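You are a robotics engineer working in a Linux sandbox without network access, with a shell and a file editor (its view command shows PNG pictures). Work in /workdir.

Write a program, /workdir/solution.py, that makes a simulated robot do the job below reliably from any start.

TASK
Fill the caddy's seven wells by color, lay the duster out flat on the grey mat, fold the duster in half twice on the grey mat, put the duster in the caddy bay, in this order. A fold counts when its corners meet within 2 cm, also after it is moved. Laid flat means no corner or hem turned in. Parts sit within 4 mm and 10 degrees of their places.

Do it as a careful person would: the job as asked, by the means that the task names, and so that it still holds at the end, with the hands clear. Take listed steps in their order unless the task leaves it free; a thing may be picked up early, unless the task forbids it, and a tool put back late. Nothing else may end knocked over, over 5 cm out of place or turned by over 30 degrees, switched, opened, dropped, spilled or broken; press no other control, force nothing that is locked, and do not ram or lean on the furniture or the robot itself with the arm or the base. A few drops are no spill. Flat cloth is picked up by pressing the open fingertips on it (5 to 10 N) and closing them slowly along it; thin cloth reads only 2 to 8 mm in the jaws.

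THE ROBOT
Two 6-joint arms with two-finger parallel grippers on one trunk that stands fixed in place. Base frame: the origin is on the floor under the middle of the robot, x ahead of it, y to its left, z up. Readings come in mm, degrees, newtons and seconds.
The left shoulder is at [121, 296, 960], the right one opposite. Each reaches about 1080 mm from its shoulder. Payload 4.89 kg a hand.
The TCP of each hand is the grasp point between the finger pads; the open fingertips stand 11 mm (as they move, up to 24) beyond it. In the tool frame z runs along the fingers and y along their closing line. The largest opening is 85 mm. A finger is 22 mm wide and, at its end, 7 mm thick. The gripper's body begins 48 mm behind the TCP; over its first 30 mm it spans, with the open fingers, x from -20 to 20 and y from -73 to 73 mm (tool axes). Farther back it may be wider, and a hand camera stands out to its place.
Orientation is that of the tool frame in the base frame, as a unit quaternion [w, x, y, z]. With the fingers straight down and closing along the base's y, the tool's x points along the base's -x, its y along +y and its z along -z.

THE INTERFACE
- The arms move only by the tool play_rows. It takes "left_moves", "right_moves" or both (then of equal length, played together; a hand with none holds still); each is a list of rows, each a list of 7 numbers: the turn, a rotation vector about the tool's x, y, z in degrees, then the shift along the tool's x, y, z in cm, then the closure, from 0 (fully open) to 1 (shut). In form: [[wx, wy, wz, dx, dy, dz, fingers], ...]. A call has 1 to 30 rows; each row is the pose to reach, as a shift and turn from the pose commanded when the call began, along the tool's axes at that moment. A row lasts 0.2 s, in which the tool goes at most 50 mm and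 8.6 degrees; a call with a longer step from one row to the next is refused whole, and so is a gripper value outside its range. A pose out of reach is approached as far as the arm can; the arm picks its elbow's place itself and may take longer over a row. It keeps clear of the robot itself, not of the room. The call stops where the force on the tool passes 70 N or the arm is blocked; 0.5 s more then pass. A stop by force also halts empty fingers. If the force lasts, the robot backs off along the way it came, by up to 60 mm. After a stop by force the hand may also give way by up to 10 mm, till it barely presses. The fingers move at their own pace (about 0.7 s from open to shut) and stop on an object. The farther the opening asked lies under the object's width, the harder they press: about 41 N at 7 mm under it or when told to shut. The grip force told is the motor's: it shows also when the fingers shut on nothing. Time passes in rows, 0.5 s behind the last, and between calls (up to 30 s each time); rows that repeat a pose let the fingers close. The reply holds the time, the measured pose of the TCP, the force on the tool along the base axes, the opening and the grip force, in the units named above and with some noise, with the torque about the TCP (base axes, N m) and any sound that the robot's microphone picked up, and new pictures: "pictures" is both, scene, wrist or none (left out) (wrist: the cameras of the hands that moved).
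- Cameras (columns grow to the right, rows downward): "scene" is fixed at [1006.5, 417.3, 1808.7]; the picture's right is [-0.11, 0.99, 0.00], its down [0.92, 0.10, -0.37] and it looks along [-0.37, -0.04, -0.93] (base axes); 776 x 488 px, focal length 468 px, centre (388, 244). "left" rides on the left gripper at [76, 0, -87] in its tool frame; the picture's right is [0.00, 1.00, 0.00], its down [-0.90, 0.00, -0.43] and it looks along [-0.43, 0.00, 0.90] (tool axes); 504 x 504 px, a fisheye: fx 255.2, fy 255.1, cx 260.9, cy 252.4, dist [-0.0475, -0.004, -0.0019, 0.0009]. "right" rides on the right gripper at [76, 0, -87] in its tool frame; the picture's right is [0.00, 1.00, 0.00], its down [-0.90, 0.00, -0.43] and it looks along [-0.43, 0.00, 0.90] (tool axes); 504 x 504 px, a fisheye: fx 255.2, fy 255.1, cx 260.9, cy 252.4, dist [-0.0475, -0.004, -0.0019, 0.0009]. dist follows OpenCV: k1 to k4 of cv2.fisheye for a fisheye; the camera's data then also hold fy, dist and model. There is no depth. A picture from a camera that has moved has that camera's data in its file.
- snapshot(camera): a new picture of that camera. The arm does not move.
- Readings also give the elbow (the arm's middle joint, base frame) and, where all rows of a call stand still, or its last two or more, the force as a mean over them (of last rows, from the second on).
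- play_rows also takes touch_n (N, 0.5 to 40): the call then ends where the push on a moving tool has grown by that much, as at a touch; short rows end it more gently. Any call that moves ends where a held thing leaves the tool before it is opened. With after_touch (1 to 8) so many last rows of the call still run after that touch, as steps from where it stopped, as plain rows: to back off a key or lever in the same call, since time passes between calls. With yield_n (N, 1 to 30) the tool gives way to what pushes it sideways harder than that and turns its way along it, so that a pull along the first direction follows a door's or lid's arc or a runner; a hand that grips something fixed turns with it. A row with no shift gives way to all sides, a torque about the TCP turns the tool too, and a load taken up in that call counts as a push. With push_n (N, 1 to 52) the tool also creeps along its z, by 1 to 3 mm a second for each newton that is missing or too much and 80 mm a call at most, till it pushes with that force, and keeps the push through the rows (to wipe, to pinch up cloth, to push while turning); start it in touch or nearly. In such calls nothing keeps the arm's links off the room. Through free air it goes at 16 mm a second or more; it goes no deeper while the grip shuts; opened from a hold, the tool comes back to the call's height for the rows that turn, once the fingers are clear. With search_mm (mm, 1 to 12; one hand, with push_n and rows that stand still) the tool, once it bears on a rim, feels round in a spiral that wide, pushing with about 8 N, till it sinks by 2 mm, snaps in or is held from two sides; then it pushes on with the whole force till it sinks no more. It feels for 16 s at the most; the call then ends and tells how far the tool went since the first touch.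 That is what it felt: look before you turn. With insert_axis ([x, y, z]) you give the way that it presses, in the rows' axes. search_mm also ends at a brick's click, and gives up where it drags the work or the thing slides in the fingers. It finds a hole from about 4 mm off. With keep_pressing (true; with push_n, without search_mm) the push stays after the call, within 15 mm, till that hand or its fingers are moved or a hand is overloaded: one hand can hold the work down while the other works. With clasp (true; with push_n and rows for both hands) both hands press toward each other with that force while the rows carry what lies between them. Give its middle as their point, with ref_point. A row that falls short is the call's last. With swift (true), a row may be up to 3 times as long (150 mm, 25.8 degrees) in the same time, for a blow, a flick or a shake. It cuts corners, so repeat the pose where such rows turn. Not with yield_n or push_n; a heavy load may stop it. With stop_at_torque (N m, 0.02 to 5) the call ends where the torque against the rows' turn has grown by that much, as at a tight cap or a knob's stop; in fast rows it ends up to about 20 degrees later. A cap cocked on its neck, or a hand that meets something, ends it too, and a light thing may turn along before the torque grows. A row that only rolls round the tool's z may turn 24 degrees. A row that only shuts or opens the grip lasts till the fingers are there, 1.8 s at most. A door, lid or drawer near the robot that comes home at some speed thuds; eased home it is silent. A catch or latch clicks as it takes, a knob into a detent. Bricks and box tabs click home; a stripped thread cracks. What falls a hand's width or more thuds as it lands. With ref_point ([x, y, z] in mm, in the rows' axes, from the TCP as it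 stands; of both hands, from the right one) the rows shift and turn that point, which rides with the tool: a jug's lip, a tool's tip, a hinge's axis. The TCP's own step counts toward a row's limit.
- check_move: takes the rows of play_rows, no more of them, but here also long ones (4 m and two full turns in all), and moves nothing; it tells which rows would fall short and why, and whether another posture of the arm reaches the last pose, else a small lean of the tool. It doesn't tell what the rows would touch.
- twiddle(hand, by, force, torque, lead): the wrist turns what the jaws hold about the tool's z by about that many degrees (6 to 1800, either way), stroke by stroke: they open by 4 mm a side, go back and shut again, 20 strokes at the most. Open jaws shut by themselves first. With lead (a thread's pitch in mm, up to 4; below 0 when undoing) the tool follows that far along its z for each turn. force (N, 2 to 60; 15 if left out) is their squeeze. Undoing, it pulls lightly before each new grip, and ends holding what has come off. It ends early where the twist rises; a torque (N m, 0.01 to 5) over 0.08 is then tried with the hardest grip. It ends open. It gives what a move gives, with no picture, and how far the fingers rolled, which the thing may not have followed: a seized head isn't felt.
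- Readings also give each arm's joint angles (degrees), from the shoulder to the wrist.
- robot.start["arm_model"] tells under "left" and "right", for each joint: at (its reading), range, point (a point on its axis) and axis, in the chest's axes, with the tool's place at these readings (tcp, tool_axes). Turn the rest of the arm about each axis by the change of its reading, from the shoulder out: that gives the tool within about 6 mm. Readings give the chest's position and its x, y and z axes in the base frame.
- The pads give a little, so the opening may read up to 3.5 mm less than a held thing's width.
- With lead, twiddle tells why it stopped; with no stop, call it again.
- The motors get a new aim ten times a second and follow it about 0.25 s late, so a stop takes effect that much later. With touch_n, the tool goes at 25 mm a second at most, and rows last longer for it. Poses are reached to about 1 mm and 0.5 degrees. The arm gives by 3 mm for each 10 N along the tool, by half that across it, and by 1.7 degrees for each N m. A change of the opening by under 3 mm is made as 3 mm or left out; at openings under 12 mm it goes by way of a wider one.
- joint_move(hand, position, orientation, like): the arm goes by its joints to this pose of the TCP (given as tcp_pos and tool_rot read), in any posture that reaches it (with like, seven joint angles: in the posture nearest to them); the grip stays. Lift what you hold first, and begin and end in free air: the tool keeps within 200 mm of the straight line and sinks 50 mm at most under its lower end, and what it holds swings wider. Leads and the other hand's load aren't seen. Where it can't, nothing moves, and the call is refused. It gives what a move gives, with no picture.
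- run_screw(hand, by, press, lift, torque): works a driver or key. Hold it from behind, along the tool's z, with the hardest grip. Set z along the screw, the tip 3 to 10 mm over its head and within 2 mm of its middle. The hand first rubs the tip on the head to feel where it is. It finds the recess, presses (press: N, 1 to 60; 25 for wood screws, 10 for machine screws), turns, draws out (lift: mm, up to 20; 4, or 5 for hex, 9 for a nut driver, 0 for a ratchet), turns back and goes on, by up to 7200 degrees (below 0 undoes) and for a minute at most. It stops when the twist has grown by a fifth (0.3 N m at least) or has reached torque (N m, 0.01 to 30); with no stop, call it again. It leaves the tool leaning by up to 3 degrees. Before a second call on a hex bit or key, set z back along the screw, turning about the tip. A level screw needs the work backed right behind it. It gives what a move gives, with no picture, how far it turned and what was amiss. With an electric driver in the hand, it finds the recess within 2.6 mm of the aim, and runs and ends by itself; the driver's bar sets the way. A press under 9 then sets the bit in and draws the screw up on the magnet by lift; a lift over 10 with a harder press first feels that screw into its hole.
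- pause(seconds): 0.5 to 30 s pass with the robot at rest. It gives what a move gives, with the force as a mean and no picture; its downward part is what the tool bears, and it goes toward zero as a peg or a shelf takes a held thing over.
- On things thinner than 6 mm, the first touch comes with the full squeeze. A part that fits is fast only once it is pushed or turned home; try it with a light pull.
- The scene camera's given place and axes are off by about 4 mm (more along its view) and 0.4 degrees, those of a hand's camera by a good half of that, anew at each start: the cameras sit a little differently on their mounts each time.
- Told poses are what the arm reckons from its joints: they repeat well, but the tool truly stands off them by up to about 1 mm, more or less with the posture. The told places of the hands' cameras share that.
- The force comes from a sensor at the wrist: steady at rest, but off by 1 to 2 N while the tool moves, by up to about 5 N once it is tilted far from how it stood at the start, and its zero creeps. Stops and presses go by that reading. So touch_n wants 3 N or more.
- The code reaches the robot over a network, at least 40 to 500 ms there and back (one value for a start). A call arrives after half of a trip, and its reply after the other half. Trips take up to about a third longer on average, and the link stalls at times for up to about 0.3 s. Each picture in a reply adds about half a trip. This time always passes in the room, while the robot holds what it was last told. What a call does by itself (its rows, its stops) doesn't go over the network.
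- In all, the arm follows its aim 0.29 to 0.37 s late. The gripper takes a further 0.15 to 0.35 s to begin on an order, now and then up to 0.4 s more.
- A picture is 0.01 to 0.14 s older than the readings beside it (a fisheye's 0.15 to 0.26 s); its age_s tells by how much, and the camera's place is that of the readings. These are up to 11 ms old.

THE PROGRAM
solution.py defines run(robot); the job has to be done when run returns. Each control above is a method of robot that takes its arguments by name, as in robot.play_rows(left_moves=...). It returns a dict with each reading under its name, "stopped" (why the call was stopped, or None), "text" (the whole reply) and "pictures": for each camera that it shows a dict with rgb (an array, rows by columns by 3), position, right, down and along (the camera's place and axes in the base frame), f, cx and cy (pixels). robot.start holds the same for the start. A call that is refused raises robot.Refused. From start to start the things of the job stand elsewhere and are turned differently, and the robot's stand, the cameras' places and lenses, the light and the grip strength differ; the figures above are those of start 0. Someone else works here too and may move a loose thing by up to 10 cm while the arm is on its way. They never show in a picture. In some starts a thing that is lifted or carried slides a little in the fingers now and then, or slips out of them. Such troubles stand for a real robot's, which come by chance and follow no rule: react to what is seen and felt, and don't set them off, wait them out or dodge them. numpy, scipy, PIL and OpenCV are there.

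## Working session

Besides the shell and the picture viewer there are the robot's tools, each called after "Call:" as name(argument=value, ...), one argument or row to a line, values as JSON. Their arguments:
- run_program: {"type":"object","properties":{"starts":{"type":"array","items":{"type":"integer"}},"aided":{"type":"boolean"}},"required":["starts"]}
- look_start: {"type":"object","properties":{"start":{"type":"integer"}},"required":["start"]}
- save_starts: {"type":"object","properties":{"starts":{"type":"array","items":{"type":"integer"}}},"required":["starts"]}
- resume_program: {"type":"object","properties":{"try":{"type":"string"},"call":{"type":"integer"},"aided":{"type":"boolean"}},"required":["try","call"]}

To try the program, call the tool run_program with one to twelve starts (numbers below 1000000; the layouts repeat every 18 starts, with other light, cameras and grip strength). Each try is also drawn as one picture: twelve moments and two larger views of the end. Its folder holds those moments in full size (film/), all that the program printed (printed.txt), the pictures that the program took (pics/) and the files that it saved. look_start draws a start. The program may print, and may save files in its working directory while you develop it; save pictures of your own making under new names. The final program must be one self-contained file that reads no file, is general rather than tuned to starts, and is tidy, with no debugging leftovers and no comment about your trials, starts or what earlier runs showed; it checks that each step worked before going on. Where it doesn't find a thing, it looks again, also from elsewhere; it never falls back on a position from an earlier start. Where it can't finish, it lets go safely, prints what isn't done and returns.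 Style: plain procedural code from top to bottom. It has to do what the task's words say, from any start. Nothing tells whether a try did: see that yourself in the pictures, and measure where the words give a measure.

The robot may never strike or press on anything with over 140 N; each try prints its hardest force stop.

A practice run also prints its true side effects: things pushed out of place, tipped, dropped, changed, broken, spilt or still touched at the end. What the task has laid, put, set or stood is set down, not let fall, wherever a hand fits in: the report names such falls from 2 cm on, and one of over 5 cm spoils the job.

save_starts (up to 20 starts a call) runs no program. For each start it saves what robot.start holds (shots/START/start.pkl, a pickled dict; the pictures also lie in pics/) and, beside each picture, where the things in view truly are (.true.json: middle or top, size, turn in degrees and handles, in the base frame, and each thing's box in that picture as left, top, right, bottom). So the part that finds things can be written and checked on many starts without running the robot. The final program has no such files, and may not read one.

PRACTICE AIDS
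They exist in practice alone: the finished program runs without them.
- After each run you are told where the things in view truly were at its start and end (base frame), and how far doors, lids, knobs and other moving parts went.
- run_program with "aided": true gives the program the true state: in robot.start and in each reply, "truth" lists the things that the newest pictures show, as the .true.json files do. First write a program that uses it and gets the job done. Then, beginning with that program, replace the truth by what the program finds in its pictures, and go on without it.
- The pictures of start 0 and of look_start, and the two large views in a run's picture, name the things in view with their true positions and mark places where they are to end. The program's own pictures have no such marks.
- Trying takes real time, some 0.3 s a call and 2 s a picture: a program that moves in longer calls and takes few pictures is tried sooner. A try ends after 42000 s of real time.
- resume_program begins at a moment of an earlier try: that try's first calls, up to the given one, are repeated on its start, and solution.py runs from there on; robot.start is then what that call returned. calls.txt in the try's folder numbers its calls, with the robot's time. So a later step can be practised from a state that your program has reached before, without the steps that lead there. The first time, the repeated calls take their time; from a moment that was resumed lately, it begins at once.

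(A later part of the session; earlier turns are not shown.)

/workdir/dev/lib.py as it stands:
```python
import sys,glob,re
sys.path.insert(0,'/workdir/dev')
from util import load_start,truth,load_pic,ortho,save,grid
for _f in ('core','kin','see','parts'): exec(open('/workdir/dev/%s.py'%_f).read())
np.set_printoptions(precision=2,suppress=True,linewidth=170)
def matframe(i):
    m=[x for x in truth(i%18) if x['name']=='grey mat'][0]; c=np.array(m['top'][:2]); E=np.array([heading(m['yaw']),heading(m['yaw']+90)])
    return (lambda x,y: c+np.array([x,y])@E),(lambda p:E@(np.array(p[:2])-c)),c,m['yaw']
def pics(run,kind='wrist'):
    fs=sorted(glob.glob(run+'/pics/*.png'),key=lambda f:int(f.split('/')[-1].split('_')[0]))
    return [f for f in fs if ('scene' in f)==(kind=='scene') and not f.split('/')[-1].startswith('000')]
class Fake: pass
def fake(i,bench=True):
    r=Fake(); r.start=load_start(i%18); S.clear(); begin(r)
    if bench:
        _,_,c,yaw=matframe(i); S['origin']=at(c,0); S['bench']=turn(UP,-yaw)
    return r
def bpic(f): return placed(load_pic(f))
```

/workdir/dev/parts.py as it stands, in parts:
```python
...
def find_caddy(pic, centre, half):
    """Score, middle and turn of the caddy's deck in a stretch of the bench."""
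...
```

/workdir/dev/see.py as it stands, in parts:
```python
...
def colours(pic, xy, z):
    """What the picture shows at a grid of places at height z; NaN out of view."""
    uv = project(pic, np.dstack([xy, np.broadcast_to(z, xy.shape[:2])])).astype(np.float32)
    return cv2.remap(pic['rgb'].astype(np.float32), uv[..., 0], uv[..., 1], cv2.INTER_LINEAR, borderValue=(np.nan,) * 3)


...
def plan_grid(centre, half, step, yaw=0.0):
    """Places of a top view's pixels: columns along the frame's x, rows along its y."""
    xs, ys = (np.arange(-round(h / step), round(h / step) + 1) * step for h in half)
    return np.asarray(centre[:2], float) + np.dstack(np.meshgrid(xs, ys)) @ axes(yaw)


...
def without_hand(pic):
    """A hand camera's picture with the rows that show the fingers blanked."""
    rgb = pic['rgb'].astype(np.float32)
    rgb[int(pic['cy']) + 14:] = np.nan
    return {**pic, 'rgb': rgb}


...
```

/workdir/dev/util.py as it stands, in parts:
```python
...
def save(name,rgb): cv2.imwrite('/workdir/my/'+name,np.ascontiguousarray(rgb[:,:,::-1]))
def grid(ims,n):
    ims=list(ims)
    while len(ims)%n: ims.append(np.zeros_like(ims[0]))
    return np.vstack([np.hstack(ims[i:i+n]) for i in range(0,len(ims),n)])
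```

Call:
run_program(
  starts=[19,20,22,23,25,26,28,33],
  aided=true,
)

```text
start 19: the program ran to its end; ended at 204 s after 152 calls; force stops 0; side effects: none; picture: runs/020_start19/film.png
truly, at the start (base frame, mm): paint pot middle [1037.0, -258.0, 746.0], turned 143.0 degrees; paint pot middle [923.0, -332.0, 746.0], turned -59.0 degrees; paint pot middle [851.0, -309.0, 746.0], turned 107.0 degrees; wax stick middle [900.0, -214.0, 745.0], turned -147.0 degrees; wax stick middle [949.0, -225.0, 745.0], turned -159.0 degrees; wax stick middle [1001.0, -323.0, 745.0], turned 23.0 degrees; wax stick middle [954.0, -394.0, 745.0], turned -109.0 degrees; duster middle [661.0, -273.0, 737.0], its own corners [[632.0, -238.0, 721.0], [553.0, -273.0, 721.0], [792.0, -291.0, 721.0], [759.0, -190.0, 722.0]], 32% lying open; grey mat top [798.0, 25.0, 722.0], turned -90.0 degrees; caddy bay top [686.0, -483.0, 726.0], turned -90.0 degrees; touch-up caddy middle [748.0, -483.0, 738.0], turned -90.0 degrees; work shorts middle [768.0, 379.0, 746.0], its own corners (two of the hem, then the upper outer ends) [[845.0, 352.0, 721.0], [668.0, 343.0, 721.0], [779.0, 384.0, 741.0], [789.0, 354.0, 748.0]], the middle of its top edge [840.0, 339.0, 744.0], 21% lying open
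truly, at the end (base frame, mm): paint pot middle [880.0, -415.0, 752.0], turned 125.0 degrees; paint pot middle [880.0, -484.0, 752.0], turned -70.0 degrees; paint pot middle [803.0, -268.0, 739.0], turned -175.0 degrees; wax stick middle [816.0, -409.0, 751.0], turned -160.0 degrees; wax stick middle [816.0, -459.0, 751.0], turned -177.0 degrees; wax stick middle [817.0, -509.0, 751.0], turned 11.0 degrees; wax stick middle [823.0, -313.0, 730.0], turned -36.0 degrees; duster middle [661.0, -273.0, 737.0], its own corners [[632.0, -238.0, 721.0], [553.0, -273.0, 721.0], [789.0, -283.0, 721.0], [759.0, -190.0, 722.0]], 32% lying open; grey mat top [798.0, 25.0, 722.0], turned -90.0 degrees; caddy bay top [686.0, -483.0, 726.0], turned -90.0 degrees; touch-up caddy middle [748.0, -483.0, 738.0], turned -90.0 degrees
] 0.0
 well 0.18 [509.65  47.69] 0.0 [ 0.96 -1.2 ] 19.79 0.94
sight_caddy 0.98 [509.65  47.69] 0.0
 well 0.18 [509.65  47.69] 0.0 [ 0.76 -1.33] 19.87 0.96
sight_caddy 0.98 [509.65  47.69] 0.0
 well 0.18 [509.65  47.69] 0.0 [ 0.69 -1.23] 19.86 0.96
sight_caddy 0.99 [509.65  47.69] 0.0
LOST seat 1 2 [458.95 -64.24 888.9 ] 38.9
  parts [(39, [284, 244, 746], 0), (39, [358, 130, 746], 0), (39, [456, -70, 863], 23), (19, [240, 107, 745], 0), (19, [251, 156, 745], 0), (19, [349, 208, 745], 0), (19, [420, 161, 745], 0)]
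 plan [ 0.3 54.  42.  35. ]
 close [239.9  108.04] 9.3 0.82 [9.54 9.65 9.93 0.07 0.63 0.53 0.95]
  seen-true along,left [1.  0.6]
 well 0.86 [512.15  47.69] 0.0 [ 0.41 -0.92] 10.2 0.92
 peck [0. 0.] 726.0 19.1
 plan [ 0.2 48.  36.  35. ]
 close [358.46 131.55] 19.4 0.96 [0.35 0.06 0.34 9.63 9.89 9.65 9.56]
  seen-true along,left [1.8 0.7]
 well 0.5 [512.56  46.77] 0.0 [ 0.33 -0.26] 19.93 0.94
 peck [0. 0.] 725.9 39.1
 plan [ 0.4 42.  30.  35. ]
 close [420.56 161.42] 9.2 1.0 [9.98 9.78 9.76 1.1  0.91 0.71 0.24]
  seen-true along,left [1.  0.1]
 well 0.18 [510.39  46.51] 0.0 [-0.14 -0.23] 10.17 0.97
sight_caddy 0.62 [510.39  49.01] 0.0
 well 0.19 [510.39  46.51] 0.0 [-0.35 -2.86] 10.19 1.0
sight_caddy 0.64 [510.39  46.51] 0.0
 well 0.19 [510.39  46.51] 0.0 [-0.05 -0.39] 10.14 0.97
sight_caddy 0.66 [510.39  49.01] 0.0
 well 0.19 [510.39  46.51] 0.0 [-0.05 -2.77] 10.26 0.88
sight_caddy 0.64 [510.39  49.01] 0.0
LOST seat 4 6 [458.35 -62.74 889.2 ] 18.9
  parts [(39, [284, 244, 746], 0), (39, [510, 87, 752], 0), (39, [294, 10, 739], 89), (19, [435, 23, 751], 0), (19, [251, 156, 745], 0), (19, [349, 208, 745], 0), (19, [456, -67, 864], 23)]
 plan [ 0.4 54.  36.  35. ]
 close [251.37 156.5 ] 9.3 1.0 [ 9.81  9.88 10.05  0.57  0.06  0.35  0.81]
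  seen-true along,left [ 0.8 -0. ]
 well 0.45 [512.89  46.51] 0.0 [-0.08 -2.28] 10.15 0.94
 peck [0. 0.] 725.7 19.1
 plan [ 0.1 48.  36.  35. ]
 close [349.46 209.47] 9.3 1.0 [9.76 9.72 9.92 0.54 0.29 0.1  0.58]
  seen-true along,left [1.6 0.7]
 well 0.31 [510.31  46.73] 0.0 [-0.08 -0.49] 10.21 0.97
 peck [0. 0.] 726.2 18.9
 plan [ 0.9 60.  42.  35. ]
 close [284.96 245.05] 19.5 0.99 [0.14 0.41 0.55 9.53 9.87 9.76 9.88]
  seen-true along,left [ 1.6 -0.3]
 well 0.59 [512.73  46.23] 0.0 [-0.05  0.63] 19.91 1.0
 peck [0. 0.] 726.7 38.9
  parts [(39, [441, 87, 752], 0), (39, [510, 87, 752], 0), (39, [294, 10, 739], 89), (19, [435, 23, 751], 0), (19, [485, 23, 751], 0), (19, [535, 24, 751], 0), (19, [339, 30, 730], 90)]

start 20: the program ran to its end; ended at 243 s after 131 calls; force stops 0; side effects: none; picture: runs/020_start20/film.png
truly, at the start (base frame, mm): paint pot middle [976.0, 505.0, 746.0], turned -54.0 degrees; paint pot middle [882.0, 413.0, 746.0], turned -129.0 degrees; paint pot middle [1037.0, 422.0, 746.0], turned 6.0 degrees; wax stick middle [801.0, 396.0, 745.0], turned -110.0 degrees; wax stick middle [822.0, 462.0, 745.0], turned 156.0 degrees; wax stick middle [890.0, 506.0, 745.0], turned -163.0 degrees; wax stick middle [864.0, 334.0, 745.0], turned 61.0 degrees; duster middle [702.0, 249.0, 734.0], its own corners [[645.0, 282.0, 721.0], [618.0, 176.0, 721.0], [809.0, 311.0, 722.0], [704.0, 382.0, 722.0]], 36% lying open; grey mat top [582.0, 547.0, 722.0], turned -45.0 degrees; caddy bay top [862.0, 108.0, 726.0], turned -45.0 degrees; work shorts middle [310.0, 776.0, 746.0], its own corners (two of the hem, then the upper outer ends) [[384.0, 811.0, 721.0], [265.0, 680.0, 721.0], [314.0, 787.0, 741.0], [342.0, 773.0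, 748.0]], the middle of its top edge [389.0, 798.0, 744.0], 21% lying open
truly, at the end (base frame, mm): paint pot middle [952.0, 293.0, 752.0], turned -67.0 degrees; paint pot middle [1000.0, 246.0, 752.0], turned -142.0 degrees; paint pot middle [1115.0, 426.0, 746.0], turned 12.0 degrees; wax stick middle [901.0, 253.0, 751.0], turned -122.0 degrees; wax stick middle [937.0, 217.0, 751.0], turned 140.0 degrees; wax stick middle [972.0, 183.0, 751.0], turned 177.0 degrees; wax stick middle [792.0, 435.0, 730.0], turned 28.0 degrees; duster middle [702.0, 249.0, 734.0], its own corners [[645.0, 282.0, 721.0], [618.0, 176.0, 721.0], [809.0, 311.0, 722.0], [704.0, 382.0, 722.0]], 36% lying open; grey mat top [582.0, 547.0, 722.0], turned -45.0 degrees; caddy bay top [862.0, 108.0, 726.0], turned -45.0 degrees; touch-up caddy middle [906.0, 152.0, 738.0], turned -45.0 degrees
261.0, 45.0], 0.95, -0.84, -0.29), (4, [228.0, 106.0], 1.0, -0.65, -0.62), (5, [246.0, 185.0], 1.0, -0.78, -0.42), (6, [347.0, 49.0], 1.0, -0.57, -0.44)]
 plan [ 0.5 18.   6.  35. ]
 close [261.25  46.87] 9.1 0.94 [9.54 9.65 9.86 0.11 0.52 0.54 0.84]
  seen-true along,left [1.4 0.6]
 well 0.85 [511.78  39.05] 0.0 [-1.   -0.92] 9.73 0.88
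 peck [0. 0.] 726.0 18.8
 plan [ 0.4 18.   0.  35. ]
 close [229.45 107.67] 9.0 1.0 [9.8  9.87 9.99 0.59 0.24 0.39 0.76]
  seen-true along,left [ 1.  -0.1]
 well 0.62 [510.78  38.14] 0.0 [ 0.52 -0.2 ] 9.75 0.96
 peck [0. 0.] 726.5 19.2
 plan [  0.5  12.  354.   35. ]
 close [349.44  46.95] 9.0 1.0 [9.79 9.64 9.63 0.98 0.74 0.58 0.28]
  seen-true along,left [1.1 0.5]
 well 0.12 [508.8   37.93] 0.0 [-0.13 -0.48] 9.83 0.99
sight_caddy 0.75 [508.8   37.93] 0.0
 well 0.13 [508.8   37.93] 0.0 [-0.17 -0.63] 9.74 0.99
sight_caddy 0.76 [508.8   37.93] 0.0
 well 0.12 [508.8   37.93] 0.0 [-0.34 -0.61] 9.72 0.97
sight_caddy 0.77 [508.8   40.43] 0.0
 well 0.13 [508.8   37.93] 0.0 [-0.48 -3.13] 9.72 1.0
sight_caddy 0.76 [508.8   40.43] 0.0
LOST seat 3 6 [394.24  -6.78 887.4 ] 19.2
  parts [(39, [307, 247, 746], 0), (39, [306, 115, 746], 0), (39, [409, 231, 746], 0), (19, [432, 15, 751], 0), (19, [483, 15, 751], 0), (19, [246, 187, 745], 0), (19, [389, -9, 863], 23)]
 plan [ 0.6 18.   6.  35. ]
 close [306.46 116.1 ] 19.3 1.0 [0.34 0.09 0.29 9.64 9.71 9.55 9.38]
  seen-true along,left [1.2 0.8]
 well 0.55 [511.3   37.93] 0.0 [-0.45 -2.03] 19.52 0.97
 peck [0. 0.] 725.9 38.9
 plan [ 0.4 24.   0.  35. ]
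 close [246.48 187.52] 9.1 1.0 [9.68 9.67 9.83 0.48 0.26 0.17 0.56]
  seen-true along,left [1.1 0.5]
 well 0.34 [508.35  38.41] 0.0 [ 0.08 -0.56] 9.7 0.92
 peck [0. 0.] 726.0 18.8
 plan [ 0.2 18.   6.  35. ]
 close [308.96 247.37] 19.5 1.0 [0.11 0.34 0.43 9.51 9.62 9.6  9.62]
  seen-true along,left [1.8 0.3]
 well 0.6 [510.92  37.85] 0.0 [0.29 0.37] 19.53 0.93
 peck [0. 0.] 726.2 38.9
 plan [ 0.8 12.   6.  35. ]
 close [411.07 231.62] 19.2 0.99 [ 0.71  0.57  0.36 10.14 10.02  9.9   9.5 ]
  seen-true along,left [2.1 0.6]
LOST pick 7 2 [411.53 231.44] [405.48 230.77 836.8 ] 0.0
  parts [(39, [440, 79, 752], 0), (39, [507, 80, 752], 0), (39, [462, 288, 746], 0), (19, [432, 15, 751], 0), (19, [483, 15, 751], 0), (19, [531, 15, 751], 0), (19, [226, 67, 730], 90)]
  parts [(39, [440, 79, 752], 0), (39, [507, 80, 752], 0), (39, [462, 288, 746], 0), (19, [432, 15, 751], 0), (19, [483, 15, 751], 0), (19, [531, 15, 751], 0), (19, [226, 67, 730], 90)]

start 22: the program ran to its end; ended at 161 s after 102 calls; force stops 0; side effects: none; picture: runs/020_start22/film.png
truly, at the start (base frame, mm): paint pot middle [943.0, 476.0, 746.0], turned 171.0 degrees; paint pot middle [767.0, 414.0, 746.0], turned -110.0 degrees; paint pot middle [876.0, 512.0, 746.0], turned -42.0 degrees; wax stick middle [897.0, 418.0, 745.0], turned -79.0 degrees; wax stick middle [1024.0, 444.0, 745.0], turned -57.0 degrees; wax stick middle [818.0, 451.0, 745.0], turned 143.0 degrees; wax stick middle [993.0, 343.0, 745.0], turned 149.0 degrees; duster middle [702.0, 254.0, 734.0], its own corners [[618.0, 275.0, 721.0], [609.0, 188.0, 721.0], [796.0, 315.0, 721.0], [699.0, 380.0, 728.0]], 37% lying open; grey mat top [582.0, 547.0, 722.0], turned -45.0 degrees; caddy bay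 top [862.0, 108.0, 726.0], turned -45.0 degrees; work shorts middle [310.0, 776.0, 746.0], its own corners (two of the hem, then the upper outer ends) [[384.0, 811.0, 721.0], [265.0, 680.0, 721.0], [314.0, 787.0, 741.0], [342.0, 773.0, 748.0]], the middle of its top edge [389.0, 798.0, 744.0], 21% lying open
truly, at the end (base frame, mm): paint pot middle [951.0, 294.0, 752.0], turned 159.0 degrees; paint pot middle [999.0, 245.0, 752.0], turned -122.0 degrees; paint pot middle [876.0, 512.0, 746.0], turned -42.0 degrees; wax stick middle [902.0, 253.0, 751.0], turned -91.0 degrees; wax stick middle [936.0, 217.0, 751.0], turned -74.0 degrees; wax stick middle [971.0, 183.0, 751.0], turned 125.0 degrees; wax stick middle [993.0, 343.0, 745.0], turned 149.0 degrees; duster middle [702.0, 254.0, 734.0], its own corners [[618.0, 275.0, 721.0], [609.0, 188.0, 721.0], [796.0, 315.0, 721.0], [699.0, 380.0, 728.0]], 37% lying open; grey mat top [582.0, 547.0, 722.0], turned -45.0 degrees; caddy bay top [862.0, 108.0, 726.0], turned -45.0 degrees; touch-up caddy middle [906.0, 152.0, 738.0], turned -45.0 degrees
d_caddy 7 [512.22  47.12] 0.27 743.9 [[112.0, 134.0, 141.0], [70.0, 116.0, 106.0], [56.0, 90.0, 127.0], [147.0, 143.0, 78.0], [99.0, 61.0, 58.0], [68.0, 58.0, 43.0], [38.0, 49.0, 56.0]]
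survey 63 [(0, [310.0, 210.0], 0.98, -0.54, -0.43), (1, [228.0, 42.0], 0.77, -0.53, -0.23), (2, [234.0, 193.0], 0.72, -0.39, -0.24), (3, [319.0, 136.0], 0.94, -0.79, -0.55), (4, [387.0, 245.0], 1.0, -0.46, -0.46), (5, [237.0, 103.0], 1.0, -0.71, -0.42), (6, [197.0, 201.0], 0.57, -0.38, -0.27)]
 plan [ 0.4 18.   6.  35. ]
 close [228.49  42.76] 19.1 0.75 [0.25 0.15 0.35 9.62 9.72 9.66 9.54]
  seen-true along,left [ 2.6 -0.1]
 well 0.55 [514.72  44.62] 0.0 [-0.01 -1.01] 19.6 0.93
 peck [0. 0.] 726.3 38.7
 plan [ 0.3 18.   0.  35. ]
 close [237.8 104.5] 9.2 1.0 [9.59 9.62 9.8  0.32 0.19 0.18 0.57]
  seen-true along,left [ 2.  -0.5]
 well 0.35 [512.22  46.11] 0.0 [-0.62 -0.48] 9.83 0.97
 peck [0. 0.] 726.0 18.9
 plan [  4.1 354.    0.   35. ]
 close [193.13 200.75] 10.7 0.4 [9.35 9.24 9.29 0.65 0.5  0.42 0.17]
  seen-true along,left [-41.5   8. ]
LOST pick 3 6 [196.66 201.27] [191.17 202.92 834.9 ] 43.5
  parts [(39, [306, 211, 746], 0), (39, [509, 87, 752], 0), (39, [234, 188, 746], 0), (19, [315, 137, 745], 0), (19, [386, 245, 745], 0), (19, [534, 23, 751], 0), (19, [436, 152, 745], 0)]
 plan [ 0.8 24.   6.  35. ]
 close [233.07 190.14] 21.7 0.47 [ 0.57  0.48  0.24 10.06  9.98  9.94  9.61]
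  seen-true along,left [0.2 1.7]
LOST pick 4 2 [233.66 193.27] [227.89 190.03 835.3 ] 62.7
  parts [(39, [306, 211, 746], 0), (39, [509, 87, 752], 0), (39, [234, 188, 746], 0), (19, [315, 137, 745], 0), (19, [386, 245, 745], 0), (19, [534, 23, 751], 0), (19, [436, 152, 745], 0)]
 plan [ 0.5 18.   6.  35. ]
 close [316.9  137.37] 9.0 0.83 [9.58 9.67 9.9  0.06 0.48 0.5  0.8 ]
  seen-true along,left [ 2.  -0.2]
 well 0.63 [514.1   48.12] 0.0 [0.11 1.07] 9.78 0.99
 peck [0. 0.] 725.9 19.2
 plan [ 0.1 18.   6.  35. ]
 close [309.02 210.77] 19.4 1.0 [0.24 0.45 0.56 9.58 9.71 9.76 9.77]
  seen-true along,left [ 2.6 -0.6]
 well 0.64 [514.21  46.7 ] 0.0 [ 0.25 -0.03] 19.62 0.93
 peck [0. 0.] 726.8 39.0
 plan [ 0.5 18.   0.  35. ]
 close [388.93 245.79] 9.0 1.0 [ 9.92  9.95 10.05  0.72  0.38  0.42  0.72]
  seen-true along,left [ 2.8 -0.3]
 well 0.38 [514.46  46.67] 0.0 [-0.26 -0.8 ] 9.63 0.96
 peck [0. 0.] 726.4 18.9
  parts [(39, [441, 88, 752], 0), (39, [509, 87, 752], 0), (39, [234, 188, 746], 0), (19, [435, 24, 751], 0), (19, [485, 23, 751], 0), (19, [534, 23, 751], 0), (19, [436, 152, 745], 0)]

start 23: the program ran to its end; ended at 290 s after 169 calls; force stops 0; side effects: none; picture: runs/020_start23/film.png
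truly, at the start (base frame, mm): paint pot middle [936.0, 420.0, 746.0], turned 73.0 degrees; paint pot middle [863.0, 345.0, 746.0], turned -86.0 degrees; paint pot middle [847.0, 467.0, 746.0], turned -79.0 degrees; wax stick middle [1041.0, 483.0, 745.0], turned 9.0 degrees; wax stick middle [928.0, 497.0, 745.0], turned 20.0 degrees; wax stick middle [898.0, 585.0, 745.0], turned -138.0 degrees; wax stick middle [793.0, 375.0, 745.0], turned -44.0 degrees; duster middle [707.0, 240.0, 736.0], its own corners [[630.0, 251.0, 721.0], [630.0, 160.0, 721.0], [795.0, 314.0, 721.0], [693.0, 366.0, 722.0]], 36% lying open; grey mat top [582.0, 547.0, 722.0], turned -45.0 degrees; caddy bay top [862.0, 108.0, 726.0], turned -45.0 degrees
truly, at the end (base frame, mm): paint pot middle [881.0, 331.0, 739.0], turned -136.0 degrees; paint pot middle [856.0, 434.0, 746.0], turned -80.0 degrees; paint pot middle [1047.0, 197.0, 752.0], turned -86.0 degrees; wax stick middle [900.0, 253.0, 751.0], turned 3.0 degrees; wax stick middle [937.0, 218.0, 751.0], turned 1.0 degrees; wax stick middle [879.0, 388.0, 729.0], turned 176.0 degrees; wax stick middle [814.0, 345.0, 730.0], turned 53.0 degrees; duster middle [707.0, 240.0, 736.0], its own corners [[630.0, 251.0, 721.0], [630.0, 160.0, 721.0], [795.0, 314.0, 721.0], [693.0, 366.0, 722.0]], 36% lying open; grey mat top [582.0, 547.0, 722.0], turned -45.0 degrees; caddy bay top [862.0, 108.0, 726.0], turned -45.0 degrees; touch-up caddy middle [906.0, 152.0, 738.0], turned -45.0 degrees
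2.53] 19.76 0.99
 peck [0. 0.] 727.2 39.1
 plan [ 0.5 12.   0.  35. ]
 close [349.15  58.22] 19.3 0.12 [0.09 0.34 0.47 9.53 9.64 9.63 9.71]
  seen-true along,left [45.1 22.1]
LOST pick 3 1 [347.54  62.14] [342.15  61.64 836.  ] 63.7
  parts [(39, [344, 166, 746], 0), (39, [277, 120, 746], 0), (39, [579, 85, 752], 0), (19, [374, 285, 745], 0), (19, [284, 216, 745], 0), (19, [201, 257, 745], 0), (19, [310, 27, 730], 90)]
 plan [ 0.4 24.   0.  35. ]
 close [202.06 256.63] 9.5 1.0 [9.65 9.64 9.83 0.43 0.18 0.13 0.45]
  seen-true along,left [ 0.8 -0.9]
 well 0.18 [512.62  44.35] 0.0 [-0.14  0.37] 10.05 0.97
sight_caddy 0.8 [515.12  46.85] 0.0
 well 0.19 [512.62  44.35] 0.0 [-2.8  -2.13] 10.11 1.0
sight_caddy 0.8 [515.12  46.85] 0.0
 well 0.18 [512.62  44.35] 0.0 [-2.77 -2.4 ] 10.03 1.0
sight_caddy 0.78 [515.12  46.85] 0.0
 well 0.19 [512.62  44.35] 0.0 [-2.77 -2.46] 9.89 0.96
sight_caddy 0.8 [515.12  46.85] 0.0
LOST seat 4 5 [400.62   0.91 888.9 ] 18.9
  parts [(39, [344, 166, 746], 0), (39, [277, 120, 746], 0), (39, [579, 85, 752], 0), (19, [374, 285, 745], 0), (19, [284, 216, 745], 0), (19, [396, 0, 863], 23), (19, [310, 27, 730], 90)]
 plan [ 0.3 18.   0.  35. ]
 close [285.3  215.72] 9.5 1.0 [ 9.83  9.89 10.02  0.62  0.27  0.4   0.65]
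  seen-true along,left [ 1.2 -0.2]
 well 0.43 [515.12  44.35] 0.0 [-2.79 -2.16] 10.03 0.96
 peck [0. 0.] 729.1 18.9
 plan [ 0.3 12.   6.  35. ]
 close [344.57 165.21] 20.0 1.0 [0.24 0.49 0.6  9.56 9.73 9.75 9.85]
  seen-true along,left [ 0.5 -1.2]
 well 0.73 [519.83  42.19] 0.0 [ 4.41 -2.13] 20.76 0.28
sight_caddy 0.74 [514.83  47.19] 0.0
 well 0.72 [519.83  42.19] 0.0 [ 0.45 -3.94] 20.82 0.43
sight_caddy 0.73 [517.33  47.19] 0.0
 well 0.7 [519.83  42.19] 0.0 [-3.49 -2.79] 19.94 0.68
sight_caddy 0.74 [514.83  47.19] 0.0
 well 0.71 [519.83  42.19] 0.0 [ 2.09 -4.55] 20.51 0.32
sight_caddy 0.7 [514.83  47.19] 0.0
LOST seat 6 0 [401.04   0.91 889.2 ] 39.1
  parts [(39, [396, 0, 863], 23), (39, [277, 120, 746], 0), (39, [579, 85, 752], 0), (19, [374, 285, 745], 0), (19, [486, 23, 751], 0), (19, [328, 96, 730], 90), (19, [310, 27, 730], 90)]
 plan [ 7. 90. 84. 35.]
 close [374.7  284.39] 9.2 0.93 [9.61 9.65 9.9  0.17 0.37 0.35 0.66]
  seen-true along,left [-0.5 -0.3]
 well 0.55 [514.83  47.19] 0.0 [-3.52 -2.35] 10.12 0.82
 peck [0. 0.] 725.8 19.1
  parts [(39, [367, 64, 739], 89), (39, [277, 120, 746], 0), (39, [579, 85, 752], 0), (19, [435, 22, 751], 0), (19, [486, 23, 751], 0), (19, [326, 103, 729], 90), (19, [310, 27, 730], 90)]

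start 25: the program crashed; ended at 119 s after 79 calls; force stops 0; side effects: tu walnut is still touched; picture: runs/020_start25/film.png
truly, at the start (base frame, mm): paint pot middle [1065.0, -389.0, 746.0], turned -119.0 degrees; paint pot middle [873.0, -339.0, 746.0], turned -111.0 degrees; paint pot middle [923.0, -250.0, 746.0], turned -110.0 degrees; wax stick middle [970.0, -359.0, 745.0], turned -23.0 degrees; wax stick middle [861.0, -268.0, 745.0], turned -41.0 degrees; wax stick middle [998.0, -273.0, 745.0], turned -60.0 degrees; wax stick middle [943.0, -404.0, 745.0], turned -59.0 degrees; duster middle [674.0, -317.0, 735.0], its own corners [[637.0, -254.0, 721.0], [563.0, -313.0, 721.0], [805.0, -355.0, 721.0], [771.0, -225.0, 726.0]], 34% lying open; grey mat top [798.0, -25.0, 722.0], turned -90.0 degrees; caddy bay top [686.0, -533.0, 726.0], turned -90.0 degrees; touch-up caddy middle [748.0, -533.0, 738.0], turned -90.0 degrees
truly, at the end (base frame, mm): paint pot middle [1065.0, -389.0, 746.0], turned -119.0 degrees; paint pot middle [880.0, -533.0, 752.0], turned -123.0 degrees; paint pot middle [881.0, -601.0, 752.0], turned -134.0 degrees; wax stick middle [816.0, -458.0, 751.0], turned -29.0 degrees; wax stick middle [817.0, -508.0, 751.0], turned -59.0 degrees; wax stick middle [727.0, -473.0, 864.0], turned -53.0 degrees; wax stick middle [943.0, -404.0, 745.0], turned -59.0 degrees; duster middle [674.0, -317.0, 735.0], its own corners [[637.0, -254.0, 721.0], [563.0, -313.0, 721.0], [805.0, -355.0, 721.0], [771.0, -225.0, 726.0]], 34% lying open; grey mat top [798.0, -25.0, 722.0], turned -90.0 degrees; caddy bay top [686.0, -533.0, 726.0], turned -90.0 degrees; touch-up caddy middle [748.0, -533.0, 738.0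], turned -90.0 degrees
true_up right 0.63 {'right': array([2.7, 0. , 0. ])}
sight_caddy 0.9 [505.  45.] 0.0
read_caddy 7 [504.01  45.27] -0.01 741.5 [[138.0, 165.0, 172.0], [87.0, 144.0, 132.0], [69.0, 110.0, 156.0], [166.0, 165.0, 88.0], [123.0, 79.0, 76.0], [86.0, 80.0, 62.0], [47.0, 63.0, 70.0]]
survey 71 [(0, [360.0, 269.0], 0.89, -0.72, -0.52), (1, [309.0, 78.0], 0.97, -0.85, -0.38), (2, [216.0, 131.0], 0.72, -0.43, -0.43), (3, [331.0, 174.0], 1.0, -0.96, -0.29), (4, [238.0, 65.0], 1.0, -0.64, -0.57), (5, [246.0, 200.0], 1.0, -0.74, -0.41), (6, [191.0, 196.0], 0.53, -0.5, -0.47)]
 plan [ 0.2 54.  36.  35. ]
 close [239.42  68.01] 8.9 1.0 [9.78 9.86 9.98 0.54 0.25 0.4  0.73]
  seen-true along,left [-0.6  1.1]
 well 0.68 [506.51  47.77] 0.0 [0.9  1.14] 9.63 0.93
 peck [0. 0.] 726.9 19.2
 plan [ 0.2 48.  36.  35. ]
 close [310.58  80.15] 18.9 1.0 [0.37 0.12 0.32 9.66 9.67 9.52 9.37]
  seen-true along,left [-0.5  1. ]
 well 0.51 [504.91  46.41] 0.0 [0.21 0.09] 19.39 0.9
 peck [0. 0.] 726.2 39.2
 plan [ 0. 54. 30. 35.]
 close [221.47 130.4 ] 18.8 0.97 [ 0.58  0.48  0.23 10.07  9.98  9.9   9.6 ]
  seen-true along,left [-0.3  1.3]
 well 0.2 [505.12  46.5 ] 0.0 [ 0.03 -0.07] 19.25 0.96
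 peck [0. 0.] 727.0 39.2
 plan [ 0.5 48.  42.  35. ]
 close [331.43 176.3 ] 9.1 0.89 [9.58 9.65 9.9  0.04 0.44 0.44 0.78]
  seen-true along,left [-0.6 -0.2]
 well 0.5 [505.15  46.43] 0.0 [0.16 0.16] 9.66 0.96
 peck [0. 0.] 726.8 19.2
 plan [ 0.5 54.  30.  35. ]
 close [244.81 204.47] 8.9 1.0 [9.7  9.69 9.85 0.45 0.27 0.19 0.55]
  seen-true along,left [-0.9  0.5]
 well 0.15 [605.31  46.59] 0.0 [110.21   0.97] 15.17 0.18
sight_caddy 0.45 [502.81  46.59] 0.0
Traceback (most recent call last):
  File "solution.py", line 639, in run
    if not seat_part(hand,k,b,t):
           ~~~~~~~~~^^^^^^^^^^^^
  File "solution.py", line 590, in seat_part
    sight_caddy(hand, [S['caddy'][0]])
    ~~~~~~~~~~~^^^^^^^^^^^^^^^^^^^^^^^
  File "solution.py", line 427, in sight_caddy
    raise Trouble('the caddy is not to be seen')
<run_path>.Trouble: the caddy is not to be seen

start 26: the program crashed; ended at 177 s after 127 calls; force stops 0; side effects: tu walnut is still touched; picture: runs/020_start26/film.png
truly, at the start (base frame, mm): paint pot middle [954.0, 484.0, 746.0], turned 107.0 degrees; paint pot middle [877.0, 432.0, 746.0], turned 144.0 degrees; paint pot middle [829.0, 476.0, 746.0], turned -65.0 degrees; wax stick middle [841.0, 364.0, 745.0], turned 125.0 degrees; wax stick middle [800.0, 432.0, 745.0], turned -42.0 degrees; wax stick middle [1023.0, 472.0, 745.0], turned 164.0 degrees; wax stick middle [812.0, 393.0, 745.0], turned -44.0 degrees; duster middle [708.0, 234.0, 736.0], its own corners [[627.0, 238.0, 721.0], [631.0, 159.0, 721.0], [794.0, 302.0, 721.0], [736.0, 354.0, 722.0]], 32% lying open; grey mat top [582.0, 547.0, 722.0], turned -45.0 degrees; caddy bay top [862.0, 108.0, 726.0], turned -45.0 degrees; work shorts middle [310.0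, 776.0, 746.0], its own corners (two of the hem, then the upper outer ends) [[384.0, 811.0, 721.0], [265.0, 680.0, 721.0], [314.0, 787.0, 741.0], [342.0, 773.0, 748.0]], the middle of its top edge [389.0, 798.0, 744.0], 21% lying open
truly, at the end (base frame, mm): paint pot middle [952.0, 294.0, 752.0], turned 95.0 degrees; paint pot middle [999.0, 246.0, 752.0], turned 132.0 degrees; paint pot middle [1048.0, 198.0, 752.0], turned -83.0 degrees; wax stick middle [902.0, 253.0, 751.0], turned 119.0 degrees; wax stick middle [936.0, 219.0, 751.0], turned -54.0 degrees; wax stick middle [852.0, 265.0, 865.0], turned 156.0 degrees; duster middle [708.0, 234.0, 736.0], its own corners [[627.0, 238.0, 721.0], [631.0, 159.0, 721.0], [794.0, 302.0, 721.0], [736.0, 354.0, 722.0]], 32% lying open; grey mat top [582.0, 547.0, 722.0], turned -45.0 degrees; caddy bay top [862.0, 108.0, 726.0], turned -45.0 degrees; touch-up caddy middle [906.0, 152.0, 738.0], turned -45.0 degrees

 well 0.61 [509.08  52.51] 0.0 [ 0.71 -0.77] 9.87 0.94
 peck [0. 0.] 725.4 18.8
 plan [ 0.5 18.   0.  35. ]
 close [270.13  63.94] 9.0 1.0 [9.73 9.59 9.57 0.89 0.68 0.53 0.18]
  seen-true along,left [0.8 0.9]
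 well 0.12 [507.29  54.24] 0.0 [ 0.   -0.15] 9.81 0.96
sight_caddy 0.83 [507.29  54.24] 0.0
 well 0.13 [507.29  51.74] 0.0 [-0.05 -2.17] 9.85 0.97
sight_caddy 0.82 [507.29  54.24] 0.0
 well 0.12 [507.29  51.74] 0.0 [ 0.1  -2.35] 9.78 1.0
sight_caddy 0.86 [507.29  54.24] 0.0
 well 0.12 [507.29  51.74] 0.0 [ 0.12 -2.27] 9.8 0.94
sight_caddy 0.83 [507.29  54.24] 0.0
LOST seat 2 6 [393.6    6.55 889.7 ] 19.2
  parts [(39, [305, 228, 746], 0), (39, [288, 136, 746], 0), (39, [223, 133, 746], 0), (19, [311, 63, 745], 0), (19, [480, 28, 751], 0), (19, [362, 268, 745], 0), (19, [389, 4, 865], 23)]
 plan [ 0.8 24.   6.  35. ]
 close [223.63 135.28] 19.1 0.82 [ 0.56  0.46  0.21 10.    9.98  9.91  9.59]
  seen-true along,left [1.5 1.3]
 well 0.28 [507.29  51.74] 0.0 [-0.11 -1.65] 19.6 0.97
 peck [0. 0.] 726.3 38.8
 plan [ 0.3 12.   6.  35. ]
 close [311.71  64.12] 9.3 0.94 [9.52 9.61 9.85 0.08 0.48 0.51 0.81]
  seen-true along,left [1.3 0.9]
 well 0.64 [509.68  52.59] 0.0 [ 0.22 -1.01] 9.77 0.96
 peck [0. 0.] 725.7 19.2
 plan [ 0.4 18.   6.  35. ]
 close [288.31 137.58] 19.0 1.0 [0.34 0.09 0.3  9.61 9.69 9.57 9.4 ]
  seen-true along,left [0.8 0.9]
 well 0.4 [507.39  51.57] 0.0 [-0.39  0.21] 19.57 0.89
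 peck [0. 0.] 729.1 38.8
 plan [ 0.2 18.   6.  35. ]
 close [305.81 229.18] 19.3 1.0 [0.22 0.42 0.53 9.54 9.7  9.74 9.77]
  seen-true along,left [1.  1.2]
 well 0.56 [509.5   51.79] 0.0 [ 0.07 -0.  ] 19.67 0.96
 peck [0. 0.] 725.6 38.8
 plan [ 1.4 30.   0.  35. ]
 close [361.89 269.37] 8.2 0.97 [9.75 9.72 9.88 0.55 0.32 0.19 0.54]
  seen-true along,left [0.1 1.3]
 well 0.15 [507.07  51.78] 0.0 [0.49 0.17] 9.86 0.88
sight_caddy 0.24 [507.07  51.78] 0.0
Traceback (most recent call last):
  File "solution.py", line 639, in run
    if not seat_part(hand,k,b,t):
           ~~~~~~~~~^^^^^^^^^^^^
  File "solution.py", line 590, in seat_part
    sight_caddy(hand, [S['caddy'][0]])
    ~~~~~~~~~~~^^^^^^^^^^^^^^^^^^^^^^^
  File "solution.py", line 427, in sight_caddy
    raise Trouble('the caddy is not to be seen')
<run_path>.Trouble: the caddy is not to be seen

start 28: the program ran to its end; ended at 234 s after 170 calls; force stops 0; side effects: none; picture: runs/020_start28/film.png
truly, at the start (base frame, mm): paint pot middle [1065.0, -382.0, 746.0], turned 90.0 degrees; paint pot middle [1067.0, -164.0, 746.0], turned -119.0 degrees; paint pot middle [943.0, -281.0, 746.0], turned -90.0 degrees; wax stick middle [845.0, -281.0, 745.0], turned -37.0 degrees; wax stick middle [864.0, -209.0, 745.0], turned -16.0 degrees; wax stick middle [821.0, -358.0, 745.0], turned 4.0 degrees; wax stick middle [967.0, -349.0, 745.0], turned -57.0 degrees; duster middle [652.0, -274.0, 734.0], its own corners [[614.0, -212.0, 721.0], [559.0, -263.0, 720.0], [769.0, -301.0, 721.0], [726.0, -176.0, 721.0]], 34% lying open; grey mat top [798.0, 25.0, 722.0], turned -90.0 degrees; caddy bay top [686.0, -483.0, 726.0], turned -90.0 degrees; touch-up caddy middle [748.0, -483.0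, 738.0], turned -90.0 degrees; work shorts middle [768.0, 379.0, 746.0], its own corners (two of the hem, then the upper outer ends) [[845.0, 352.0, 721.0], [668.0, 343.0, 721.0], [779.0, 384.0, 741.0], [789.0, 354.0, 748.0]], the middle of its top edge [840.0, 339.0, 744.0], 21% lying open
truly, at the end (base frame, mm): paint pot middle [1012.0, -278.0, 746.0], turned 130.0 degrees; paint pot middle [880.0, -484.0, 752.0], turned -160.0 degrees; paint pot middle [880.0, -551.0, 752.0], turned -114.0 degrees; wax stick middle [816.0, -409.0, 751.0], turned -49.0 degrees; wax stick middle [815.0, -459.0, 751.0], turned -31.0 degrees; wax stick middle [815.0, -508.0, 751.0], turned -8.0 degrees; wax stick middle [875.0, -420.0, 746.0], turned -120.0 degrees; duster middle [652.0, -274.0, 734.0], its own corners [[614.0, -212.0, 721.0], [559.0, -263.0, 720.0], [769.0, -301.0, 721.0], [726.0, -176.0, 721.0]], 34% lying open; grey mat top [798.0, 25.0, 722.0], turned -90.0 degrees; caddy bay top [686.0, -483.0, 726.0], turned -90.0 degrees; touch-up caddy middle [748.0, -483.0, 738.0], turned -90.0 degrees
64 9.88 0.12 0.52 0.51 0.85]
  seen-true along,left [0.3 0.3]
 well 0.77 [504.14  39.38] 0.0 [0.14 0.63] 9.84 0.78
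 peck [0. 0.] 726.0 19.2
 plan [ 0.6 54.  36.  35. ]
 close [230.11  63.11] 8.9 1.0 [ 9.76  9.86 10.    0.52  0.2   0.4   0.79]
  seen-true along,left [-0.1  0.1]
 well 0.69 [504.28  37.51] 0.0 [-0.15 -0.58] 9.76 0.88
 peck [0. 0.] 726.3 19.2
 plan [ 0.6 54.  30.  35. ]
 close [302.72 142.62] 18.8 1.0 [ 0.62  0.5   0.25 10.06 10.04  9.94  9.6 ]
  seen-true along,left [0.7 0.4]
 well 0.22 [504.14  36.93] 0.0 [ 0.38 -0.56] 19.41 0.97
 peck [0. 0.] 726.5 39.3
 plan [ 0.3 48.  30.  35. ]
 close [369.91 165.95] 8.8 1.0 [9.92 9.76 9.75 1.03 0.81 0.66 0.35]
  seen-true along,left [-0.2  0.9]
 well 0.13 [689.52 128.87] 96.0 [121.72 193.7 ] 9.81 0.0
sight_caddy 0.59 [502.02  36.37] 0.0
 well 0.13 [689.52 126.37] 94.0 [131.73 188.29] 9.78 0.0
sight_caddy 0.59 [502.02  36.37] 0.0
 well 0.13 [689.52 121.37] 94.0 [131.04 185.31] 10.68 0.0
sight_caddy 0.58 [502.02  36.37] 0.0
 well 0.13 [689.52 131.37] 94.0 [128.8  193.64] 14.87 0.01
sight_caddy 0.58 [502.02  36.37] 0.0
LOST seat 5 6 [450.45 -76.46 888.4 ] 18.9
  parts [(39, [404, 263, 746], 0), (39, [186, 266, 746], 0), (39, [572, 78, 752], 0), (19, [430, 14, 751], 0), (19, [479, 13, 751], 0), (19, [529, 13, 751], 0), (19, [450, -81, 863], 23)]
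 plan [ 1.9 60.  42.  35. ]
 close [403.3  263.07] 19.1 0.99 [0.04 0.26 0.38 9.52 9.63 9.58 9.6 ]
  seen-true along,left [-0.7  0.6]
 well 0.53 [507.02  38.87] 0.0 [2.53 0.66] 19.41 0.85
 peck [0. 0.] 760.3 38.7
 peck [0.9 0.8] 752.8 38.4
 peck [-0.9 -0.8] 752.4 38.4
 peck [-0.2  1.2] 752.0 38.4
 peck [ 0.2 -1.2] 753.2 38.4
 peck [-1.1  0.4] 752.5 38.4
 peck [ 1.1 -0.4] 752.3 38.4
 peck [1.8 1.6] 752.2 38.4
 peck [-1.8 -1.6] 752.6 38.4
 peck [-0.5  2.3] 751.5 38.4
 peck [ 0.5 -2.3] 753.3 38.4
 peck [-2.3  0.7] 751.3 38.4
 peck [ 2.3 -0.7] 753.4 38.4
LOST seat 6 0 [434.81  73.61 805.6 ] 38.4
  parts [(39, [439, 77, 789], 1), (39, [186, 266, 746], 0), (39, [572, 78, 752], 0), (19, [430, 14, 751], 0), (19, [480, 13, 751], 0), (19, [529, 13, 751], 0), (19, [441, 72, 749], 73)]
 plan [15.4 78.  36.  43. ]
 close [185.69 266.31] 18.9 0.99 [0.36 0.1  0.32 9.62 9.71 9.55 9.38]
  seen-true along,left [-0.1  0.5]
 well 0.26 [507.05  37.03] 0.0 [ 0.38 -0.27] 19.45 0.88
 peck [0. 0.] 725.3 39.3
  parts [(39, [300, 211, 746], 0), (39, [505, 78, 752], 0), (39, [572, 78, 752], 0), (19, [430, 14, 751], 0), (19, [480, 13, 751], 0), (19, [529, 13, 751], 0), (19, [441, 73, 746], 62)]

start 33: the program ran to its end; ended at 289 s after 180 calls; force stops 0; side effects: tu maple is still touched; picture: runs/020_start33/film.png
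truly, at the start (base frame, mm): paint pot middle [890.0, -378.0, 746.0], turned -28.0 degrees; paint pot middle [978.0, -368.0, 746.0], turned 137.0 degrees; paint pot middle [961.0, -300.0, 746.0], turned 168.0 degrees; wax stick middle [1068.0, -219.0, 745.0], turned 138.0 degrees; wax stick middle [936.0, -242.0, 745.0], turned -168.0 degrees; wax stick middle [1013.0, -471.0, 745.0], turned -151.0 degrees; wax stick middle [836.0, -300.0, 745.0], turned -41.0 degrees; duster middle [681.0, -345.0, 735.0], its own corners [[651.0, -284.0, 721.0], [570.0, -345.0, 721.0], [791.0, -365.0, 721.0], [773.0, -251.0, 722.0]], 35% lying open; grey mat top [798.0, -25.0, 722.0], turned -90.0 degrees; caddy bay top [686.0, -533.0, 726.0], turned -90.0 degrees; touch-up caddy middle [748.0, -533.0, 738.0], turned -90.0 degrees
truly, at the end (base frame, mm): paint pot middle [880.0, -465.0, 752.0], turned -33.0 degrees; paint pot middle [880.0, -533.0, 752.0], turned 126.0 degrees; paint pot middle [775.0, -411.0, 740.0], turned -104.0 degrees; wax stick middle [727.0, -473.0, 862.0], turned 87.0 degrees; wax stick middle [816.0, -508.0, 751.0], turned 173.0 degrees; wax stick middle [816.0, -557.0, 751.0], turned -163.0 degrees; wax stick middle [659.0, -476.0, 736.0], turned 168.0 degrees; duster middle [680.0, -345.0, 734.0], its own corners [[651.0, -284.0, 721.0], [570.0, -346.0, 721.0], [787.0, -362.0, 722.0], [773.0, -251.0, 722.0]], 35% lying open; grey mat top [798.0, -25.0, 722.0], turned -90.0 degrees; caddy bay top [686.0, -533.0, 726.0], turned -90.0 degrees; touch-up caddy middle [748.0, -533.0, 738.0], turned -90.0 degrees
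94.49] 19.6 0.99 [0.13 0.41 0.55 9.57 9.73 9.71 9.85]
  seen-true along,left [-2.4  0.1]
 well 0.76 [504.03  43.29] 0.0 [-2.39 -2.16] 19.64 0.97
 peck [0. 0.] 726.5 39.3
 plan [ 0.1 54.  36.  35. ]
 close [210.92 140.06] 9.3 1.0 [ 9.84  9.9  10.07  0.58  0.18  0.36  0.79]
  seen-true along,left [-2.7  0.5]
 well 0.56 [504.14  46.13] 0.0 [0.2  0.61] 9.96 0.93
 peck [0. 0.] 726.4 18.9
 plan [ 0.2 48.  30.  35. ]
 close [268.32 165.15] 19.4 0.99 [ 0.63  0.48  0.18 10.11 10.05  9.95  9.62]
  seen-true along,left [-3.1  0.6]
 well 0.19 [501.84  44.24] 0.0 [-0.55  0.28] 19.68 0.97
sight_caddy 0.66 [504.34  44.24] 0.0
 well 0.19 [501.84  44.24] 0.0 [-3.13  0.64] 19.65 0.97
sight_caddy 0.66 [504.34  46.74] 0.0
 well 0.18 [501.84  44.24] 0.0 [-3.05 -2.29] 19.63 0.94
sight_caddy 0.65 [504.34  44.24] 0.0
 well 0.19 [501.84  44.24] 0.0 [-3.09  0.03] 19.72 0.97
sight_caddy 0.69 [504.34  46.74] 0.0
LOST seat 4 2 [446.4  -65.52 889.5 ] 38.7
  parts [(39, [436, 86, 752], 0), (39, [339, 184, 746], 0), (39, [445, -68, 860], 22), (19, [190, 274, 745], 0), (19, [479, 22, 751], 0), (19, [442, 219, 745], 0), (19, [447, -135, 736], 90)]
 plan [ 0.4 48.  36.  35. ]
 close [336.4  182.57] 19.5 0.99 [0.46 0.18 0.38 9.7  9.72 9.55 9.4 ]
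  seen-true along,left [-2.8  0.7]
 well 0.48 [501.84  44.24] 0.0 [-2.93 -2.47] 19.65 0.99
 peck [0. 0.] 725.9 39.3
 plan [ 0.5 42.  30.  35. ]
 close [439.11 217.85] 9.3 1.0 [ 9.95  9.87 10.03  0.75  0.45  0.35  0.57]
  seen-true along,left [-3.   0.6]
 well 0.28 [501.41  46.77] 0.0 [0.03 0.21] 10.11 0.9
 peck [0. 0.] 726.5 18.9
 plan [ 11.2 114.  114.   35. ]
 close [190.06 271.98] 9.3 0.96 [9.67 9.69 9.97 0.21 0.4  0.32 0.8 ]
  seen-true along,left [-1.9  0.4]
 well 0.14 [416.44  41.98] 12.0 [-79.64 -21.08] 8.98 0.47
sight_caddy 0.46 [503.94  44.48] 0.0
 well 0.14 [413.94  41.98] 12.0 [-84.13 -18.64] 8.43 0.47
sight_caddy 0.46 [503.94  46.98] 0.0
 well 0.14 [413.94  41.98] 12.0 [-84.09 -21.29] 8.5 0.39
sight_caddy 0.47 [503.94  44.48] 0.0
 well 0.14 [413.94  41.98] 13.0 [-84.3  -21.24] 9.8 0.39
sight_caddy 0.48 [503.94  44.48] 0.0
LOST seat 7 3 [445.5  -64.12 889.  ] 18.9
  parts [(39, [436, 86, 752], 0), (39, [504, 86, 752], 0), (39, [382, -19, 740], 88), (19, [444, -67, 862], 21), (19, [479, 22, 751], 0), (19, [528, 23, 751], 0), (19, [447, -135, 736], 90)]
  parts [(39, [436, 86, 752], 0), (39, [504, 86, 752], 0), (39, [382, -19, 740], 88), (19, [444, -67, 862], 21), (19, [479, 22, 751], 0), (19, [528, 23, 751], 0), (19, [447, -135, 736], 90)]
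```

```bash
cd /workdir; grep -c "left the tool" runs/020_*/printed.txt; grep -h -B3 -A2 "left the tool" runs/020_*/printed.txt | cut -c1-160 | head -20; cd dev; cat > /tmp/v8.py <<'E'
exec(open('/workdir/dev/lib.py').read())
ims=[]
for run,i in (('020_start22',22),('020_start25',25)):
    fake(i); fs=pics('/workdir/runs/'+run); p=bpic(fs[2])
    v=np.nan_to_num(colours(without_hand(p),plan_grid((330,160),(180,150),0.6),745))
    ims.append(v[::-1].astype(np.uint8))
for run,i in (('020_start22',22),('020_start25',25)):
    fake(i); fs=pics('/workdir/runs/'+run); p=bpic(fs[1]); c=find_caddy(p,(500,40),(50,50))[1]
    v=np.nan_to_num(colours(p,plan_grid(c,(105,70),0.35),740))
    ims.append(cv2.copyMakeBorder(v[::-1].astype(np.uint8),0,100,0,0,0))
save('a.png',grid(ims,2)[:-100])
E
python3 /tmp/v8.py
```

```text
runs/020_start19/printed.txt:0
runs/020_start20/printed.txt:0
runs/020_start22/printed.txt:0
runs/020_start23/printed.txt:0
runs/020_start25/printed.txt:0
runs/020_start26/printed.txt:0
runs/020_start28/printed.txt:0
runs/020_start33/printed.txt:0
```

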